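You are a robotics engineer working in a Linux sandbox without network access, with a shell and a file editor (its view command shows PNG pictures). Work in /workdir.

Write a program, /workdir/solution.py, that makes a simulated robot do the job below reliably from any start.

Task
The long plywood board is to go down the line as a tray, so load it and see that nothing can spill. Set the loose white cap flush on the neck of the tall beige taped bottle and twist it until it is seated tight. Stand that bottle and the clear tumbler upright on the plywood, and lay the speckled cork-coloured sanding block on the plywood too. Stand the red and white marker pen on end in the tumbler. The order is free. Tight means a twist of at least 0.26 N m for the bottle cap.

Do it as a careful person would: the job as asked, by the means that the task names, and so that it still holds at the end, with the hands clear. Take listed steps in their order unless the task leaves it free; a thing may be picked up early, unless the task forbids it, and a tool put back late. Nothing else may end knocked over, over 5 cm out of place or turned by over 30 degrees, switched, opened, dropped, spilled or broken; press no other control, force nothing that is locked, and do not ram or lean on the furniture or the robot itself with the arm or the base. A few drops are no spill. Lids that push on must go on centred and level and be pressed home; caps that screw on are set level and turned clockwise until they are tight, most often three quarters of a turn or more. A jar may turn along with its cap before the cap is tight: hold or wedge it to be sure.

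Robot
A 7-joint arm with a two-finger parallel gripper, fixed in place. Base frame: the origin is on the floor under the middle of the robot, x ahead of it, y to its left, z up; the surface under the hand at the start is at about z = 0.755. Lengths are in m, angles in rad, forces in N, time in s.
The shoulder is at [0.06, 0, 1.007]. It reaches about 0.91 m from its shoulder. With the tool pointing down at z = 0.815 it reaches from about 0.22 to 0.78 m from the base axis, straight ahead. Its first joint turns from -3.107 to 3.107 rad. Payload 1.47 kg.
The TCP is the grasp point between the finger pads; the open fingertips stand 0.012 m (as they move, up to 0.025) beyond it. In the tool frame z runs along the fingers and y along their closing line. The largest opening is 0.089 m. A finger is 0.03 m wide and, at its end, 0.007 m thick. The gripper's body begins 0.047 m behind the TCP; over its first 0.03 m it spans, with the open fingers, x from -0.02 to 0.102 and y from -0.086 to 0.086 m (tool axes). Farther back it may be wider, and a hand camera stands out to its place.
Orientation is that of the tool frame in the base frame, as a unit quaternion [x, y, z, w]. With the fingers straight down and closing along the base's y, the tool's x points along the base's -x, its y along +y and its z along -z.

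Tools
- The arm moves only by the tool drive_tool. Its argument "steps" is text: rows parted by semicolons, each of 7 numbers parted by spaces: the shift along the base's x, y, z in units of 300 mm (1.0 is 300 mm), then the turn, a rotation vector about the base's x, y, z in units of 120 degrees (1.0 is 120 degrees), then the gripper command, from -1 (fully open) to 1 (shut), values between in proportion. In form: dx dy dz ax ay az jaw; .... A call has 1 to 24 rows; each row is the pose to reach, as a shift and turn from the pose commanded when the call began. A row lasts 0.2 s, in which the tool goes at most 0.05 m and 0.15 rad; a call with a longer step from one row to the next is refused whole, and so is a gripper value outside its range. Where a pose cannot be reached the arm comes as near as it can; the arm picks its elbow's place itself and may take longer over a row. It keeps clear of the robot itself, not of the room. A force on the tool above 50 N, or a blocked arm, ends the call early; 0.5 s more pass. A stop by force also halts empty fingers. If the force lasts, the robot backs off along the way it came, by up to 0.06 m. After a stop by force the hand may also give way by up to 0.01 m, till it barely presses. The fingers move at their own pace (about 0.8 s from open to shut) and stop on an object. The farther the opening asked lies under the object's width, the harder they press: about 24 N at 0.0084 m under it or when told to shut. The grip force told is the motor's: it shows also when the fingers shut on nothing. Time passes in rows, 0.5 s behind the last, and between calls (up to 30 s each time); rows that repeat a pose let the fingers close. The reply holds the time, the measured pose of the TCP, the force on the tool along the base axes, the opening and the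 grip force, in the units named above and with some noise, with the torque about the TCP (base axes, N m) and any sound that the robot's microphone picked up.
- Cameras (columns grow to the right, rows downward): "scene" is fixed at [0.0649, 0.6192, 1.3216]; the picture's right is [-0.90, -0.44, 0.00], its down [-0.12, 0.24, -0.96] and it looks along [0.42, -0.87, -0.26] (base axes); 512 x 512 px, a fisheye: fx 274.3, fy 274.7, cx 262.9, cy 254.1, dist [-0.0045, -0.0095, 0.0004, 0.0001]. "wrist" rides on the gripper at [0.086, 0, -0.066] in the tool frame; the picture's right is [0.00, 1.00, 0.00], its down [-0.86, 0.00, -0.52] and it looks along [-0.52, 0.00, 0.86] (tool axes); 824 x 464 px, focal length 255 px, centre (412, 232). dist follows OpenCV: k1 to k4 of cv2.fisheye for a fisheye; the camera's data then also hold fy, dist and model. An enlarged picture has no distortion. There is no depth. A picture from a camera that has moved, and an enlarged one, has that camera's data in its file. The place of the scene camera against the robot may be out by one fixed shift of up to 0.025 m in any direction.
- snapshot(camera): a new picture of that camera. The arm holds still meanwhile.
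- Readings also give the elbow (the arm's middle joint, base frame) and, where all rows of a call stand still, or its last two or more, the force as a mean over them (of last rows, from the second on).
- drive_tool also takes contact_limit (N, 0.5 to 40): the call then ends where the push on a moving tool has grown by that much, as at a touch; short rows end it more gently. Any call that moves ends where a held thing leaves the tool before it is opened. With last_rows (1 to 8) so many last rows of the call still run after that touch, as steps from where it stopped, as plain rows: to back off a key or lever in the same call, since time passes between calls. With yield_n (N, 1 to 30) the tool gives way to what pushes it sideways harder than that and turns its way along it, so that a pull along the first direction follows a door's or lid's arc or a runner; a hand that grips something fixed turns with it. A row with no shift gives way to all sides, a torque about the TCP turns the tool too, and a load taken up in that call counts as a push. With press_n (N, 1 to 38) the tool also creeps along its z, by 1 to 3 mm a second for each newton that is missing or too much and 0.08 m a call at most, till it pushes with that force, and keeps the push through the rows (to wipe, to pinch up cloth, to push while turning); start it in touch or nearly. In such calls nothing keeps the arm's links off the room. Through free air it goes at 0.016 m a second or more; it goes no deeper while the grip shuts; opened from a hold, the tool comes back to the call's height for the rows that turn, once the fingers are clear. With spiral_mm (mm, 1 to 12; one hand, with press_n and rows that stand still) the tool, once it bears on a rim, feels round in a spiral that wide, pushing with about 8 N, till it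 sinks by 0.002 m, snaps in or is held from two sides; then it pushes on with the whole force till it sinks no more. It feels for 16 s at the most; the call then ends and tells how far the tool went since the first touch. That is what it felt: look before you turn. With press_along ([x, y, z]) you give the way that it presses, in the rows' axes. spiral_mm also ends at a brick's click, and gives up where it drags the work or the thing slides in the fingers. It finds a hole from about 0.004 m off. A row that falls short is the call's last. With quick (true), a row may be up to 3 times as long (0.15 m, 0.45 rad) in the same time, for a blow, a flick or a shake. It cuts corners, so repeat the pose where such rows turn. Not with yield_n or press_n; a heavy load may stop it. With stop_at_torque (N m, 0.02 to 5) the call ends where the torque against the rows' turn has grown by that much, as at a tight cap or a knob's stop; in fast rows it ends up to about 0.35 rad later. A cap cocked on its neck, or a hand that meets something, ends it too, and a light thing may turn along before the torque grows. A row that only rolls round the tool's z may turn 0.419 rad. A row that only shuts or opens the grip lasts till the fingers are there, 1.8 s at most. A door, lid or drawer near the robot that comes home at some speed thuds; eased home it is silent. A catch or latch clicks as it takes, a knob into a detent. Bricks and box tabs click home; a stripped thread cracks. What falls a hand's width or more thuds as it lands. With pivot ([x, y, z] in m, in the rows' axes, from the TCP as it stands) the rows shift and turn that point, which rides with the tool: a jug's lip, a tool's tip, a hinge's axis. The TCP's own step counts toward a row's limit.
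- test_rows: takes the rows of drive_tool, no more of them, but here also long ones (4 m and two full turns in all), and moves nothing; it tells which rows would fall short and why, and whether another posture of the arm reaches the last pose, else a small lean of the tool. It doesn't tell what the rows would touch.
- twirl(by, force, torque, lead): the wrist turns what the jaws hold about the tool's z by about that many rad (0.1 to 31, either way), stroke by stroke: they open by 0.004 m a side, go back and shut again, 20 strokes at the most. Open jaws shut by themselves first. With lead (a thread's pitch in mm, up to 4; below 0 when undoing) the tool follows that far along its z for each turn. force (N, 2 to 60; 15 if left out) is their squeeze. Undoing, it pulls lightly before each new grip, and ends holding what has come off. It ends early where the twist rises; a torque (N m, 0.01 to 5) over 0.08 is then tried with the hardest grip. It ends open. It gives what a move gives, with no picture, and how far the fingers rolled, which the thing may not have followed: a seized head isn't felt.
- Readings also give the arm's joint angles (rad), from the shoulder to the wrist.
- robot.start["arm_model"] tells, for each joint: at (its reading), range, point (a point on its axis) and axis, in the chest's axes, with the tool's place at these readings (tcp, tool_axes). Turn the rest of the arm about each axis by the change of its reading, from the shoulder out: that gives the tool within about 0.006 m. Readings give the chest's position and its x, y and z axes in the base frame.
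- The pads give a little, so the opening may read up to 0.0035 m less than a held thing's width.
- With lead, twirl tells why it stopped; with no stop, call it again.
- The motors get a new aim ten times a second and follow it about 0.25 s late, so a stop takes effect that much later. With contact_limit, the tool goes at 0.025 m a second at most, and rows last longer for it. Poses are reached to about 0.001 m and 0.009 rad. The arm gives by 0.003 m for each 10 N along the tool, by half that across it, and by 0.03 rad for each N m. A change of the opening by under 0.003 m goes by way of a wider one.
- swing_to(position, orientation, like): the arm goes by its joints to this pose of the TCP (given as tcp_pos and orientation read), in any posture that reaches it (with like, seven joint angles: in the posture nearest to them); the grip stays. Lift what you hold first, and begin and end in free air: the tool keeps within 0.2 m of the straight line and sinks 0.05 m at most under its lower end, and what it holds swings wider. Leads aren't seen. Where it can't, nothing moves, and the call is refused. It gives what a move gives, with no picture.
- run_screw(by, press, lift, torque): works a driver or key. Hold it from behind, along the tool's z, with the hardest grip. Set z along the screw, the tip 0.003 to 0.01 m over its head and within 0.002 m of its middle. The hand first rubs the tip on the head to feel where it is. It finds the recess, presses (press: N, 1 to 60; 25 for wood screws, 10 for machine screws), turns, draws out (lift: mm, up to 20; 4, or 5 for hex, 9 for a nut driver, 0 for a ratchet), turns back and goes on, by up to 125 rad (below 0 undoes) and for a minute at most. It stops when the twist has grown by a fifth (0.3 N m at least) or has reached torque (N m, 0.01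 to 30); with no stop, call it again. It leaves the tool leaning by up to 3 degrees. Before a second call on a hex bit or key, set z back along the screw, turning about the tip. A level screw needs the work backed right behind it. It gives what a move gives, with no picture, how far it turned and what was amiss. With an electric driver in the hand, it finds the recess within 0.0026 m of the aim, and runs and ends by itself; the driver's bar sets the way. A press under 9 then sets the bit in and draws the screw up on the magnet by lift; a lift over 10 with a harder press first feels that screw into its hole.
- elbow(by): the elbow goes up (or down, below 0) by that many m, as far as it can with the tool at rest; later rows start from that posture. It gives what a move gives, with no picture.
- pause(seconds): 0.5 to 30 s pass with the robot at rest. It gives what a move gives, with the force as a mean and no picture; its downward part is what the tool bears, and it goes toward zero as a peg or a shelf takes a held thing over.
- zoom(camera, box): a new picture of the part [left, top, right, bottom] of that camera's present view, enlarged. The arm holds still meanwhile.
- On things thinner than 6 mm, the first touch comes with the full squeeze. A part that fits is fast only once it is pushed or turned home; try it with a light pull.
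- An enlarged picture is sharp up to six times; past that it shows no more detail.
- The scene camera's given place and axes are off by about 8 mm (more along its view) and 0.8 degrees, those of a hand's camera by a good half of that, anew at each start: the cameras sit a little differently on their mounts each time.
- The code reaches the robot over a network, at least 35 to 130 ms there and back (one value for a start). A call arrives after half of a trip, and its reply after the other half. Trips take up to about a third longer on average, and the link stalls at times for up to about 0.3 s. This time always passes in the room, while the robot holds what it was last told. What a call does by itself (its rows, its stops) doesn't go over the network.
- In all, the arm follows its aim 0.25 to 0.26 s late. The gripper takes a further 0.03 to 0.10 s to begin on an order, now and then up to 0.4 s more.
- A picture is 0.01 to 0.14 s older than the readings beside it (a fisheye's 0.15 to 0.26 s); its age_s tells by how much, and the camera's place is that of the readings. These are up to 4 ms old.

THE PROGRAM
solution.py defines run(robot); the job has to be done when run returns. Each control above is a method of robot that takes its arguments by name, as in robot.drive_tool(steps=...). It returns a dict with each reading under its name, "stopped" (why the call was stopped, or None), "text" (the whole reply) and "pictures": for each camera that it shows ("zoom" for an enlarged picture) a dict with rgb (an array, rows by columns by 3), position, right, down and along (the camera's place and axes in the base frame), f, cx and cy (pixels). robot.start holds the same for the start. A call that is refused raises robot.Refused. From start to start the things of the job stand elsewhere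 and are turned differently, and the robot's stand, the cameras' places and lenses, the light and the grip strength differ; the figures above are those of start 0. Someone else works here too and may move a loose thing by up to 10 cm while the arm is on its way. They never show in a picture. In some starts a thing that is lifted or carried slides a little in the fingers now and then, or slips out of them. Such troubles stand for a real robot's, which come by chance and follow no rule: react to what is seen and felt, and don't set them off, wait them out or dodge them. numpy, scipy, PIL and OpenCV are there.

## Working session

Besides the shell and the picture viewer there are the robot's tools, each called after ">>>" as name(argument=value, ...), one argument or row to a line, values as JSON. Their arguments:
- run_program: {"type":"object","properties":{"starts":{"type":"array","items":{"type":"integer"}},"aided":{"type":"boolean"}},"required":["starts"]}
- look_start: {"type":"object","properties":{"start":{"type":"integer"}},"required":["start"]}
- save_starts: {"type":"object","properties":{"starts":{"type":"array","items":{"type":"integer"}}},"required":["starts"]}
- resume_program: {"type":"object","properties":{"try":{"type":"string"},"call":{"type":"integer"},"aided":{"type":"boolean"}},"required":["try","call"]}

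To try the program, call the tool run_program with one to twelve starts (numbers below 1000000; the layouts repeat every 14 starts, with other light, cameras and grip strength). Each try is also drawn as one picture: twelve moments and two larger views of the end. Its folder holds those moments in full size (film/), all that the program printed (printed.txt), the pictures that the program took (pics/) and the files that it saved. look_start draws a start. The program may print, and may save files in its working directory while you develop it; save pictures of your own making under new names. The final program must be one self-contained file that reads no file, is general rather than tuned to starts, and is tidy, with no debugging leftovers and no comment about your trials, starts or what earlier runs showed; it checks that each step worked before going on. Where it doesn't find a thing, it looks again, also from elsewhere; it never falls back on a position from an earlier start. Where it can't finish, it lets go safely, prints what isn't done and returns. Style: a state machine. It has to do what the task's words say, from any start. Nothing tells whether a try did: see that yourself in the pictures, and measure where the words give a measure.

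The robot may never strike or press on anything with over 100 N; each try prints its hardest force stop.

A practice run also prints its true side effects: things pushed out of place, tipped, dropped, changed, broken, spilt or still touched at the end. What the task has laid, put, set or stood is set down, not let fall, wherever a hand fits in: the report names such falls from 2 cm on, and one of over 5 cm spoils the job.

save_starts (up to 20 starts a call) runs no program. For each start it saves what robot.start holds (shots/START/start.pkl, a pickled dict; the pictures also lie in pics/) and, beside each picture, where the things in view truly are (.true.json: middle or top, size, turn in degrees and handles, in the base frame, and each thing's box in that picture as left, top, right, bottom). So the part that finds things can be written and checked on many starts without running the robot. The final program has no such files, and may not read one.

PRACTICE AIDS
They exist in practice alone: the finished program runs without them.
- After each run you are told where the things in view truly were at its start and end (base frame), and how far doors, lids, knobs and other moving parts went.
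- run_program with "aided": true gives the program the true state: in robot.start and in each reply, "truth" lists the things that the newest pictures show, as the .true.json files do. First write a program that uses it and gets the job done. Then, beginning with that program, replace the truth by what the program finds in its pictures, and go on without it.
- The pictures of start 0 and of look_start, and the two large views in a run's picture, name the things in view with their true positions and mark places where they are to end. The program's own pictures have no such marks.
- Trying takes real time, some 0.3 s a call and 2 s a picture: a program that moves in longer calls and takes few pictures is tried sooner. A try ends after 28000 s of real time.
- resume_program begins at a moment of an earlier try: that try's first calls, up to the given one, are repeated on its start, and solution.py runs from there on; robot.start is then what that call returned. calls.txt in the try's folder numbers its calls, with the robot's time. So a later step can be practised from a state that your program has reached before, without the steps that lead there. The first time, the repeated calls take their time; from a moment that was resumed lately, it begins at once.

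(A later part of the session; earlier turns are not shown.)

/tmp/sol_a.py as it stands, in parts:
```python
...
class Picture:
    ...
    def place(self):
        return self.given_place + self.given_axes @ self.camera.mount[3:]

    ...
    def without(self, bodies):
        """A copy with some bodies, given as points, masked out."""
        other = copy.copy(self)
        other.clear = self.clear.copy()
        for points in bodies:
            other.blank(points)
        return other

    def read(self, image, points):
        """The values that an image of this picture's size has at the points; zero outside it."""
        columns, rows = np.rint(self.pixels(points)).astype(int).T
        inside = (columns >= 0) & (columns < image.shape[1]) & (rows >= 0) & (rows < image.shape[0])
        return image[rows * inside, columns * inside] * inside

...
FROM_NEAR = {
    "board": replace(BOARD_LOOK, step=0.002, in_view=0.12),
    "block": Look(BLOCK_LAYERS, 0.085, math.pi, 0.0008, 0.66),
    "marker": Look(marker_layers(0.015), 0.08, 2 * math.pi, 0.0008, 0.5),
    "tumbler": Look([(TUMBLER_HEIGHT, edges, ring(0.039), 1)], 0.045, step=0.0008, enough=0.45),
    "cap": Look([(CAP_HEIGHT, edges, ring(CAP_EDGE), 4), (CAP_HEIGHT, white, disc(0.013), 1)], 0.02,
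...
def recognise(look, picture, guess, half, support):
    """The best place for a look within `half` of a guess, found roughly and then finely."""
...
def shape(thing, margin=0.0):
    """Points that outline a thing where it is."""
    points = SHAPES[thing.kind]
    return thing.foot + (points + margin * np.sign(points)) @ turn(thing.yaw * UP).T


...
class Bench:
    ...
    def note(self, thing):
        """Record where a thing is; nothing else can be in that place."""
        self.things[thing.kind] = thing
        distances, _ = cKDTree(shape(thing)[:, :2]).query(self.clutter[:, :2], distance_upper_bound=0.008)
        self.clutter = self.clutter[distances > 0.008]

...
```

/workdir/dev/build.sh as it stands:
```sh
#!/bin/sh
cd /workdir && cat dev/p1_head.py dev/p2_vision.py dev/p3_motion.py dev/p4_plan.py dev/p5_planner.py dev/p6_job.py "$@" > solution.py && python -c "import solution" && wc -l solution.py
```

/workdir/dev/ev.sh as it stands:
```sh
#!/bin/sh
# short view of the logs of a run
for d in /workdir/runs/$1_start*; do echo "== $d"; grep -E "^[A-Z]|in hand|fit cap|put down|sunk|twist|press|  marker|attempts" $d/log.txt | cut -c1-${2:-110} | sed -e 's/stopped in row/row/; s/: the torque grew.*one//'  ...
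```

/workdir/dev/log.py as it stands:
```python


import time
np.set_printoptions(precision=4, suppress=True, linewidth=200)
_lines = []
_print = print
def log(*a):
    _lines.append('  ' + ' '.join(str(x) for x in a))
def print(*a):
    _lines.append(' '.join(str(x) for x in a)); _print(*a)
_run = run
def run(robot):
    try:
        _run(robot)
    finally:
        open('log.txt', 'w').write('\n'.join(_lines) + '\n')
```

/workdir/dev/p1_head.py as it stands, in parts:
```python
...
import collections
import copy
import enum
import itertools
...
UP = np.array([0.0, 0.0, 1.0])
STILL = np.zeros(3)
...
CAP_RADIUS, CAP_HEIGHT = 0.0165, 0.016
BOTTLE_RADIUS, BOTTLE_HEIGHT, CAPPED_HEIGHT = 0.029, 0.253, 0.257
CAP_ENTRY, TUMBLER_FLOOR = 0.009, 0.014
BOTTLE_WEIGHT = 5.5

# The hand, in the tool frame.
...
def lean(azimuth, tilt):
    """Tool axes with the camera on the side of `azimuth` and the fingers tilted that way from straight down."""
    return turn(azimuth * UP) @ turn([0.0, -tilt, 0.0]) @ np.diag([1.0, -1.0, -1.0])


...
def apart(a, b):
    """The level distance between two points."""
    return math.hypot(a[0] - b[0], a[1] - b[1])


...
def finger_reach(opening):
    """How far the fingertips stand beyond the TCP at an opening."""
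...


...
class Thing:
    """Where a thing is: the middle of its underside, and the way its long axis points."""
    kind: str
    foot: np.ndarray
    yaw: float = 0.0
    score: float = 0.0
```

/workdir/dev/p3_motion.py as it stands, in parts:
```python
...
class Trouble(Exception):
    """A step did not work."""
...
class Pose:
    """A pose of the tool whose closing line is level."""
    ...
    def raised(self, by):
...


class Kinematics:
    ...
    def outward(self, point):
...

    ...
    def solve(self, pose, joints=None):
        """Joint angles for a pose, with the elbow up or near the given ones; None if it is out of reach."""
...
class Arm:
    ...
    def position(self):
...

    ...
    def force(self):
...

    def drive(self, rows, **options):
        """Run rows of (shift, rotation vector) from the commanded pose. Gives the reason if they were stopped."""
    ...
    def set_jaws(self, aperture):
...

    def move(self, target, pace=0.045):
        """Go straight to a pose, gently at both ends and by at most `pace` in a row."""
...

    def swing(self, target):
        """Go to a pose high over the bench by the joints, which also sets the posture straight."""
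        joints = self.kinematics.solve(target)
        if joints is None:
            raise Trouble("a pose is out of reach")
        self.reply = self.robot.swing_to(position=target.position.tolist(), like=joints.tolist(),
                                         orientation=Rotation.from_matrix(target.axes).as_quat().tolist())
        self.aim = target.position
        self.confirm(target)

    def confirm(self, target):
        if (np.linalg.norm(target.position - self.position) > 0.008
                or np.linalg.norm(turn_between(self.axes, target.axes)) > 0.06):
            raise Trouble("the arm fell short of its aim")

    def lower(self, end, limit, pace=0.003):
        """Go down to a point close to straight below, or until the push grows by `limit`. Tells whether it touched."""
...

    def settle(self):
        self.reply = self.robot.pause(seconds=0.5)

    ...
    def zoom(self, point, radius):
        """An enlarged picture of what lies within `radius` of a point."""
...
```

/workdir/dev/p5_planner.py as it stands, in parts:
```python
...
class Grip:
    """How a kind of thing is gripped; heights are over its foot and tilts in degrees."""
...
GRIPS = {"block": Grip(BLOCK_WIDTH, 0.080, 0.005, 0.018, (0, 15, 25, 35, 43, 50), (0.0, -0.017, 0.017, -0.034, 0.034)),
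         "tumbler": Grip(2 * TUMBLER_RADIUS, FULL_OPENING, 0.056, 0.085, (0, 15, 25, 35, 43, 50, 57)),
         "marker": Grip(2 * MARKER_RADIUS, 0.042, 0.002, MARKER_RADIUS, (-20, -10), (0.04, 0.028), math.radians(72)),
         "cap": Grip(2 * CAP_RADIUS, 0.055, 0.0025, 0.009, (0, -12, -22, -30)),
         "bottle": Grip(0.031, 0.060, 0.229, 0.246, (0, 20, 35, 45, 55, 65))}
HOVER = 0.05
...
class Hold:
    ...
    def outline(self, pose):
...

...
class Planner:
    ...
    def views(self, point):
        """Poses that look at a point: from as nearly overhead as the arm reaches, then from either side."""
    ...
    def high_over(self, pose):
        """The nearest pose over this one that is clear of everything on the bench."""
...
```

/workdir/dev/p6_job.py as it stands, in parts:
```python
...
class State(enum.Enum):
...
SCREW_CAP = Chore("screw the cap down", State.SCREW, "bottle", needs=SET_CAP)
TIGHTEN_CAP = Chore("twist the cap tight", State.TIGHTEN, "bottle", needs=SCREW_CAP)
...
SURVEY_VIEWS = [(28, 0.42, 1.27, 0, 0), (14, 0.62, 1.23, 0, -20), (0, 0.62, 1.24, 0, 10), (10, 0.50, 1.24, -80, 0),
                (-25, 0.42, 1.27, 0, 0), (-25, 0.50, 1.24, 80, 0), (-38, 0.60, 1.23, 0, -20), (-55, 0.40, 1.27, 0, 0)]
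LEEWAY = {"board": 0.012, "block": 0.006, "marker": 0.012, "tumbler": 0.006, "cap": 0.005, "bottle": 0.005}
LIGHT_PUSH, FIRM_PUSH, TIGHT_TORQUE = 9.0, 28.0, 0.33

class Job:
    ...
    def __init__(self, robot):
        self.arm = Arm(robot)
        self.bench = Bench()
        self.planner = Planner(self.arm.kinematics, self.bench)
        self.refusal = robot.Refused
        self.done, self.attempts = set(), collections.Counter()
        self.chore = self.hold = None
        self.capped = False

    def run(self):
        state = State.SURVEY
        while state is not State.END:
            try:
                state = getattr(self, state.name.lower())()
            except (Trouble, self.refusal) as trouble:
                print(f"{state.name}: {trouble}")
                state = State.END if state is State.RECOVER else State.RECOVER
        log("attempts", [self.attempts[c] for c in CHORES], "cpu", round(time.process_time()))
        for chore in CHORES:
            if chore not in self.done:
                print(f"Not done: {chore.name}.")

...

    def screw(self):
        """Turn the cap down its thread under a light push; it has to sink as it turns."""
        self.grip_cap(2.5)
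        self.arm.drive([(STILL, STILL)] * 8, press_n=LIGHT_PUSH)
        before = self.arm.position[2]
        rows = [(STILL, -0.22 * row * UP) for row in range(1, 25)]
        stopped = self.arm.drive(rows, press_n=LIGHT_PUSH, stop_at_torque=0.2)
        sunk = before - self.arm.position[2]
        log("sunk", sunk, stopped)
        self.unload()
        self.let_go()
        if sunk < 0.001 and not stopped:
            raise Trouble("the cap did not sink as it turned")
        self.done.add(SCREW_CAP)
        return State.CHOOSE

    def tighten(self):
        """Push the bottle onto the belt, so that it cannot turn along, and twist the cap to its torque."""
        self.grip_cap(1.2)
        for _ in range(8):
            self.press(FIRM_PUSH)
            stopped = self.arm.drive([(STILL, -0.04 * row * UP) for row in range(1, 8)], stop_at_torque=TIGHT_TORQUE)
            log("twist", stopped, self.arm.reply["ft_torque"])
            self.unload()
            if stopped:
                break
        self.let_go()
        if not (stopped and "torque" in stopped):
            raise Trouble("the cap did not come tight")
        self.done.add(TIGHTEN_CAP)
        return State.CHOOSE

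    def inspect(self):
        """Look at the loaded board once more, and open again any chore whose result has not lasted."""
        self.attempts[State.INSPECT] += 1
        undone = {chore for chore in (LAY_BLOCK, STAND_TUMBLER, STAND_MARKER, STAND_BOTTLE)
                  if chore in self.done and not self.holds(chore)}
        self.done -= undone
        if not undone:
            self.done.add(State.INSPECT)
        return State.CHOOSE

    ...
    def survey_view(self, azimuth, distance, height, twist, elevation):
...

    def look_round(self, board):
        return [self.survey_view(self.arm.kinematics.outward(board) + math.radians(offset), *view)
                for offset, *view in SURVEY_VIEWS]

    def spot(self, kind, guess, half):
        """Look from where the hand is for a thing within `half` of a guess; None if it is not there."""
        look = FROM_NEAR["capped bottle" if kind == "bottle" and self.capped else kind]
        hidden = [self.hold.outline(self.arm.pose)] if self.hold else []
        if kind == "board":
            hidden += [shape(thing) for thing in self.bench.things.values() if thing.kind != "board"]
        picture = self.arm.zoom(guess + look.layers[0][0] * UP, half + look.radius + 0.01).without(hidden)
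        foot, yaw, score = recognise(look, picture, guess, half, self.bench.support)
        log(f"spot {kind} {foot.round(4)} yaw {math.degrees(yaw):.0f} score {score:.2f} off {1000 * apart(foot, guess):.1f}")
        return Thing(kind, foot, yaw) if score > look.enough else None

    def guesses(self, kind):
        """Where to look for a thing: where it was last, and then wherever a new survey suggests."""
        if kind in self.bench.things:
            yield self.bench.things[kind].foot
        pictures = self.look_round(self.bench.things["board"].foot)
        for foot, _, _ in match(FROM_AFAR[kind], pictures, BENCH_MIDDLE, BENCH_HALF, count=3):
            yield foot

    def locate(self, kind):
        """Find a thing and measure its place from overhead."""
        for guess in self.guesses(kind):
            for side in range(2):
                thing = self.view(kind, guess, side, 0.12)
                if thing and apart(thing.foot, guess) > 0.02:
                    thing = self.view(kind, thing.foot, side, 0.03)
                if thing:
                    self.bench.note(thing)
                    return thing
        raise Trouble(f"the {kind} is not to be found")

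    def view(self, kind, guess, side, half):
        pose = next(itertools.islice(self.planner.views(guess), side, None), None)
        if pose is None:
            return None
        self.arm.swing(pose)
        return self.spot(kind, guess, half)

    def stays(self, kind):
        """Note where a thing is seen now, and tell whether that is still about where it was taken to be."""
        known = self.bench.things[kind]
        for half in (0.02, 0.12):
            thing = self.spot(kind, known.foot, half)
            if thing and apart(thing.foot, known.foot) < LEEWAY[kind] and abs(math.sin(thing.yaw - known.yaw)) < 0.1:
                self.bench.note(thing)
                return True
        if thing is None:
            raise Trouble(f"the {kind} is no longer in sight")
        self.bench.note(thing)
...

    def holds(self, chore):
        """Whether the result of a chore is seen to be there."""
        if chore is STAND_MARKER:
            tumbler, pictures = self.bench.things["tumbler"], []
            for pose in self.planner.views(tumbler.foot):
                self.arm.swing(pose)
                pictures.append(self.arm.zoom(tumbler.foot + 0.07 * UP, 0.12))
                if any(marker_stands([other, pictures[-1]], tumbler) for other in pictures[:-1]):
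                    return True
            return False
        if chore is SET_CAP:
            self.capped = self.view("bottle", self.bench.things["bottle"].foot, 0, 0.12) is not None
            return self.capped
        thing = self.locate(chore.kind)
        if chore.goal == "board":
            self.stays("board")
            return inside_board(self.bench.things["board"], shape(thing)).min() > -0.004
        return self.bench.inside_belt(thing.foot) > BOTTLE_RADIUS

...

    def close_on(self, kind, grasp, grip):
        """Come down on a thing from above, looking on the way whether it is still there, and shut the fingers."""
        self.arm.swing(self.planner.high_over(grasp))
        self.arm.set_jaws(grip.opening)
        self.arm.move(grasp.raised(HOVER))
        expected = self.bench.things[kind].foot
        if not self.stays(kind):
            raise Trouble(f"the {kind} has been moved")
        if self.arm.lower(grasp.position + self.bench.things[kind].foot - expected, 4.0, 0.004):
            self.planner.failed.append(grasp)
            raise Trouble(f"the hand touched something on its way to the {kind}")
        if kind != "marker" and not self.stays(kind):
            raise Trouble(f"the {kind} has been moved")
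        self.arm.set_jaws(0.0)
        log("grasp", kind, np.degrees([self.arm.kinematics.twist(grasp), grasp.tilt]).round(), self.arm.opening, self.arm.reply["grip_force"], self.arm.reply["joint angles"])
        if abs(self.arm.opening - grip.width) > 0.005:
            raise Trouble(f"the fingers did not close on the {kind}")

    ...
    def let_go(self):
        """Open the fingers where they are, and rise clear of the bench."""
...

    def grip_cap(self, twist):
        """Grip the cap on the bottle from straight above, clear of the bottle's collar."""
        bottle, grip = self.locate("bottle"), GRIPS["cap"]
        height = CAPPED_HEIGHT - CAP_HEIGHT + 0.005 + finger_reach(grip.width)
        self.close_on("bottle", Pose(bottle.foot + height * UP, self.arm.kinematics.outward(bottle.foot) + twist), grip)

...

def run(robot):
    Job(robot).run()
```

```bash
cd /workdir && python - <<'E'
s=open('dev/p6_job.py').read()
def sub(a,b):
    global s
    assert s.count(a)==1,a
    s=s.replace(a,b)
def cut(a,b,new):
    global s
    i=s.index(a); j=s.index(b,i); s=s[:i]+new+s[j:]
sub('LIGHT_PUSH, FIRM_PUSH, TIGHT_TORQUE = 9.0, 28.0, 0.33','LIGHT_PUSH, FIRM_PUSH = 9.0, 37.0\nWANTED_TORQUE, LEAST_TORQUE = 0.35, 0.31')
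cut('    def screw(self','    def inspect(self','''    def screw(self):
        """Grip the cap from straight above and run it down its thread under a light push."""
        grip = GRIPS["cap"]
        self.close_on("bottle", self.over_cap(0.005 - CAP_HEIGHT + finger_reach(grip.width), 2.5), grip)
        self.arm.bear(LIGHT_PUSH)
        before = self.arm.position[2]
        self.arm.drive([(STILL, -0.22 * row * UP) for row in range(1, 25)], press_n=LIGHT_PUSH, stop_at_torque=0.2)
        sunk, torque = before - self.arm.position[2], self.arm.twist_torque()
        log("sunk", round(sunk, 4), self.arm.reply["stopped"], torque)
        self.arm.bear(1.0)
        self.let_go()
        if sunk < 0.001 and torque < 0.06 and self.attempts[TIGHTEN_CAP] == 0:
            raise Trouble("the cap did not sink as it turned")
        self.done.add(SCREW_CAP)
        return State.CHOOSE

    def tighten(self):
        """Bear on the cap's top with the fingertips, so that the bottle cannot turn along, and twist it tight."""
        top = self.approach("bottle", self.over_cap(finger_reach(0.014), 1.0), GRIPS["cap"].opening)
        self.arm.set_jaws(0.014)
        touched = self.arm.lower(top - 0.006 * UP, 3.0, 0.002)
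        log("cap top", (1000 * (self.arm.position - top)).round(1))
        if not touched:
            raise Trouble("the fingertips did not meet the cap")
        torque = 0.0
        for step in range(24):
            if step % 6 == 0:
                self.arm.bear(FIRM_PUSH)
            self.arm.drive([(STILL, -0.025 * UP), (STILL, -0.05 * UP)])
            torque = max(torque, self.arm.twist_torque())
            log("twist", round(torque, 3), self.arm.force, self.arm.reply["ft_torque"])
            if torque > WANTED_TORQUE:
                break
        self.arm.bear(1.0)
        self.let_go()
        if torque < LEAST_TORQUE:
            self.done.discard(SCREW_CAP)
            raise Trouble("the cap did not come tight")
        print(f"The cap took a twist of {torque:.2f} N m.")
        self.done.add(TIGHTEN_CAP)
        return State.CHOOSE

''')
cut('    def look_round(self','    def guesses(self','''    def look_round(self, board):
        pictures = []
        for offset, *view in SURVEY_VIEWS:
            with contextlib.suppress(Trouble):
                pictures.append(self.survey_view(self.arm.kinematics.outward(board) + math.radians(offset), *view))
        return pictures

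    def spot(self, kind, guess):
        """Look for a thing from where the hand is: closely at a guess, else around it and closely at what fits best."""
        look = FROM_NEAR["capped bottle" if kind == "bottle" and self.capped else kind]
        hidden = [self.hold.outline(self.arm.pose)] if self.hold else []
        if kind == "board":
            hidden += [shape(thing) for thing in self.bench.things.values() if thing.kind != "board"]
        for half in (CLOSE, AROUND, CLOSE):
            picture = self.arm.zoom(guess + look.layers[0][0] * UP, half + look.radius + 0.01).without(hidden)
            foot, yaw, score = recognise(look, picture, guess, half, self.bench.support)
            log(f"spot {kind} {foot.round(4)} yaw {math.degrees(yaw):.0f} score {score:.2f} off {1000 * apart(foot, guess):.1f} {half}")
            if half == AROUND:
                guess = foot
            elif score > look.enough and apart(foot, guess) < CLOSE:
                return Thing(kind, foot, yaw)
        return None

''')
cut('    def locate(self','    def holds(self','''    def locate(self, kind):
        """Find a thing and measure its place from overhead."""
        for guess in self.guesses(kind):
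            for side in range(2):
                thing = self.view(kind, guess, side)
                if thing and apart(thing.foot, guess) > 0.02:
                    thing = self.view(kind, thing.foot, side)
                if thing:
                    self.bench.note(thing)
                    return thing
        raise Trouble(f"the {kind} is not to be found")

    def view(self, kind, guess, side):
        pose = next(itertools.islice(self.planner.views(guess), side, None), None)
        if pose is None:
            return None
        self.arm.swing(pose)
        return self.spot(kind, guess)

    def stays(self, kind):
        """Note where a thing is seen now, and tell whether that is still about where it was taken to be."""
        known = self.bench.things[kind]
        thing = self.spot(kind, known.foot)
        if thing is None:
            raise Trouble(f"the {kind} is no longer in sight")
        self.bench.note(thing)
        return apart(thing.foot, known.foot) < LEEWAY[kind] and abs(math.sin(thing.yaw - known.yaw)) < 0.1

''')
sub('.foot, 0, 0.12) is not None','.foot, 0) is not None')
sub('LEEWAY = {','CLOSE, AROUND = 0.012, 0.12\nLEEWAY = {')
cut('    def close_on(self','        if kind != "marker" and','''    def over_cap(self, height, twist):
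        """The upright pose at a height over the top of the seated cap."""
        foot = self.locate("bottle").foot
        return Pose(foot + (CAPPED_HEIGHT + height) * UP, self.arm.kinematics.outward(foot) + twist)

    def approach(self, kind, pose, opening):
        """Hover over a pose at a thing and look whether that is still there. Gives the pose's corrected place."""
        self.arm.swing(self.planner.high_over(pose))
        self.arm.set_jaws(opening)
        self.arm.move(pose.raised(HOVER))
        expected = self.bench.things[kind].foot
        if not self.stays(kind):
            raise Trouble(f"the {kind} has been moved")
        return pose.position + self.bench.things[kind].foot - expected

    def close_on(self, kind, grasp, grip):
        """Come down around a thing and shut the fingers. Down there, only the marker is too end-on to be seen."""
        if self.arm.lower(self.approach(kind, grasp, grip.opening), 4.0, 0.004):
            self.planner.failed.append(grasp)
            raise Trouble(f"the hand touched something on its way to the {kind}")
''')
cut('    def grip_cap(self','def run(robot)','\n')
s=s.replace('\n\n\n\ndef run(robot)','\n\n\ndef run(robot)')
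sub('''        self.refusal = robot.Refused
''','')
sub('(Trouble, self.refusal)','(Trouble, self.arm.robot.Refused)')
open('dev/p6_job.py','w').write(s)

s=open('dev/p3_motion.py').read()
cut('    def swing(self','    def confirm(self','''    def swing(self, target):
        """Go to a pose high over the bench: by the joints, which also sets the posture straight, or else straight."""
        joints = self.kinematics.solve(target)
        if joints is None:
            raise Trouble("a pose is out of reach")
        try:
            self.reply = self.robot.swing_to(position=target.position.tolist(), like=joints.tolist(),
                                             orientation=Rotation.from_matrix(target.axes).as_quat().tolist())
            self.aim = target.position
            self.confirm(target)
        except self.robot.Refused:
            log("swing refused", joints, self.reply["joint angles"])
            self.move(target)

''')
sub('''    def settle(self):''','''    def bear(self, push):
        """Push along the fingers with a force, giving way sideways so that what is under them does not lean."""
        for _ in range(4):
            self.drive([(STILL, STILL)] * 12, press_n=push, yield_n=1.0)
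            if abs(self.force[2] - push) < 2.0 and np.linalg.norm(self.force[:2]) < 1.0:
                break
        log("bear", push, _, self.force)

    def twist_torque(self):
        """The torque against a clockwise turn, as the mean of some readings."""
        readings = [self.reply["ft_torque"][2]]
        for _ in range(4):
            self.settle()
            readings.append(self.reply["ft_torque"][2])
        return np.mean(readings)

    def settle(self):''')
open('dev/p3_motion.py','w').write(s)
s=open('dev/p1_head.py').read()
sub('import copy\n','import contextlib\nimport copy\n'); sub('BOTTLE_WEIGHT = 5.5\n',''); sub('    score: float = 0.0\n','')
open('dev/p1_head.py','w').write(s)
s=open('dev/p5_planner.py').read()
sub('Grip(0.031, 0.060, 0.229,','Grip(0.030, 0.060, 0.233,')
open('dev/p5_planner.py','w').write(s)
E
sed -i 's/"^\[A-Z\]|in hand|fit cap|put down|sunk|twist|press|  marker|attempts"/"^[A-Z]|cap top|fit cap|put down|sunk|twist|bear|refused|  marker|attempts"/' dev/ev.sh
dev/build.sh dev/log.py
```

```text
1452 solution.py
```

>>> run_program(
  starts=[33,34,35,36],
)

```text
start 33: the program ran to its end; ended at 1225 s after 815 calls; force stops 0; side effects: bottle/cap is still touched; picture: runs/024_start33/film.png
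truly, at the start (base frame, m): taped bottle middle [0.274, -0.277, 0.881], turned -68.0 degrees; sanding block middle [0.355, 0.21, 0.77], turned 98.0 degrees; long plywood offcut middle [0.754, -0.039, 0.75], turned -171.0 degrees; tumbler middle [0.359, -0.073, 0.801], turned -167.0 degrees; marker pen middle [0.37, 0.37, 0.764], turned 102.0 degrees
truly, at the end (base frame, m): taped bottle middle [0.456, -0.235, 0.874], turned 42.0 degrees; sanding block middle [0.728, 0.071, 0.768], turned 6.0 degrees; long plywood offcut middle [0.754, -0.039, 0.75], turned -171.0 degrees; tumbler middle [0.745, -0.039, 0.799], turned -158.0 degrees; bottle cap middle [0.45, -0.235, 0.996], turned -76.0 degrees; pliers handle middle [0.365, -0.501, 0.76], turned to 0.0 degrees (shut 0.0, open 30.0); lasting pliers middle [0.385, -0.513, 0.76], turned 153.0 degrees; ink pad middle [0.325, 0.065, 0.763], turned 90.0 degrees
truly, parts that move: pliers handle turns from 0 (shut) to 30 (open) degrees: 0 at the start, 0 to 0 on the way, 0 at the end
PICK: the block has been moved
PICK: the block has been moved
PICK: the block has been moved
PICK: the block has been moved
TIGHTEN: the cap did not come tight
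TIGHTEN: the cap did not come tight
TIGHTEN: row 1 steps farther than a row can; nothing moved
RECOVER: row 1 steps farther than a row can; nothing moved
Not done: twist the cap tight.
Not done: stand the bottle on the board.

start 34: the program ran to its end; ended at 1118 s after 649 calls; force stops 0; side effects: bottle/cap is still touched; picture: runs/024_start34/film.png
truly, at the start (base frame, m): taped bottle middle [0.499, 0.023, 0.881], turned -126.0 degrees; sanding block middle [0.174, 0.47, 0.77], turned 143.0 degrees; long plywood offcut middle [0.622, 0.556, 0.75], turned -148.0 degrees; tumbler middle [0.379, 0.072, 0.801], turned -149.0 degrees; marker pen middle [0.071, 0.593, 0.764], turned 147.0 degrees; ink pad middle [0.255, 0.346, 0.763], turned 135.0 degrees
truly, at the end (base frame, m): taped bottle middle [0.598, 0.189, 0.874], turned 170.0 degrees; sanding block middle [0.681, 0.462, 0.768], turned 37.0 degrees; long plywood offcut middle [0.622, 0.556, 0.75], turned -148.0 degrees; tumbler middle [0.622, 0.556, 0.799], turned -28.0 degrees; marker pen middle [0.071, 0.593, 0.764], turned 147.0 degrees; bottle cap middle [0.595, 0.189, 0.996], turned 147.0 degrees; pliers handle middle [0.648, 0.009, 0.76], turned to 0.0 degrees (shut 0.0, open 30.0); lasting pliers middle [0.67, 0.015, 0.76], turned -162.0 degrees; right black lace loop middle [0.776, -0.188, 0.814]
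truly, parts that move: pliers handle turns from 0 (shut) to 30 (open) degrees: 0 at the start, 0 to 0 on the way, 0 at the end
PICK: the marker has been moved
PICK: the marker is no longer in sight
PICK: the marker is no longer in sight
PICK: the marker has been moved
PICK: the marker has been moved
PICK: the marker is no longer in sight
DELIVER: the bottle slipped out of the fingers
TIGHTEN: the cap did not come tight
TIGHTEN: row 1 steps farther than a row can; nothing moved
RECOVER: row 1 steps farther than a row can; nothing moved
Not done: stand the marker in the tumbler.
Not done: twist the cap tight.
Not done: stand the bottle on the board.

start 35: the program ran to its end; ended at 705 s after 403 calls; force stops 0; side effects: bottle/cap is still touched; picture: runs/024_start35/film.png
truly, at the start (base frame, m): taped bottle middle [0.309, -0.316, 0.881], turned -2.0 degrees; sanding block middle [0.355, 0.146, 0.77], turned 98.0 degrees; long plywood offcut middle [0.765, 0.061, 0.75], turned -13.0 degrees; tumbler middle [0.244, -0.119, 0.801], turned -6.0 degrees; marker pen middle [0.379, 0.299, 0.764], turned -126.0 degrees
truly, at the end (base frame, m): taped bottle middle [0.455, -0.267, 0.875], turned -73.0 degrees; sanding block middle [0.733, -0.045, 0.768], turned -4.0 degrees; long plywood offcut middle [0.765, 0.061, 0.75], turned -13.0 degrees; tumbler middle [0.767, 0.061, 0.799], turned 170.0 degrees; bottle cap middle [0.448, -0.271, 0.996], turned 42.0 degrees; pliers handle middle [0.365, -0.501, 0.76], turned to 0.0 degrees (shut 0.0, open 30.0); lasting pliers middle [0.385, -0.513, 0.76], turned 153.0 degrees; ink pad middle [0.325, 0.001, 0.763], turned 90.0 degrees
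truly, parts that move: pliers handle turns from 0 (shut) to 30 (open) degrees: 0 at the start, 0 to 0 on the way, 0 at the end
DELIVER: the marker slipped out of the fingers
TIGHTEN: row 1 steps farther than a row can; nothing moved
RECOVER: row 1 steps farther than a row can; nothing moved
Not done: twist the cap tight.
Not done: stand the bottle on the board.

start 36: the program ran to its end; ended at 809 s after 526 calls; force stops 0; side effects: bottle/cap is still touched; picture: runs/024_start36/film.png
truly, at the start (base frame, m): taped bottle middle [0.521, 0.145, 0.881], turned -129.0 degrees; sanding block middle [0.171, 0.472, 0.77], turned 143.0 degrees; long plywood offcut middle [0.474, 0.714, 0.75], turned 71.0 degrees; tumbler middle [0.293, 0.18, 0.801], turned -20.0 degrees; marker pen middle [0.069, 0.596, 0.764], turned 147.0 degrees
truly, at the end (base frame, m): taped bottle middle [0.579, 0.218, 0.875], turned 161.0 degrees; sanding block middle [0.369, 0.75, 0.768], turned 67.0 degrees; long plywood offcut middle [0.474, 0.714, 0.75], turned 71.0 degrees; tumbler middle [0.474, 0.715, 0.799], turned 94.0 degrees; marker pen middle [0.483, 0.733, 0.83], turned 62.0 degrees; bottle cap middle [0.573, 0.225, 0.996], turned 150.0 degrees; pliers handle middle [0.613, 0.045, 0.76], turned to 0.0 degrees (shut 0.0, open 30.0); lasting pliers middle [0.635, 0.05, 0.76], turned -162.0 degrees; ink pad middle [0.253, 0.349, 0.763], turned 135.0 degrees; right black lace loop middle [0.741, -0.153, 0.814]
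truly, parts that move: pliers handle turns from 0 (shut) to 30 (open) degrees: 0 at the start, 0 to 0 on the way, 0 at the end
TIGHTEN: the cap did not come tight
TIGHTEN: row 1 steps farther than a row can; nothing moved
RECOVER: row 1 steps farther than a row can; nothing moved
Not done: twist the cap tight.
Not done: stand the bottle on the board.
```

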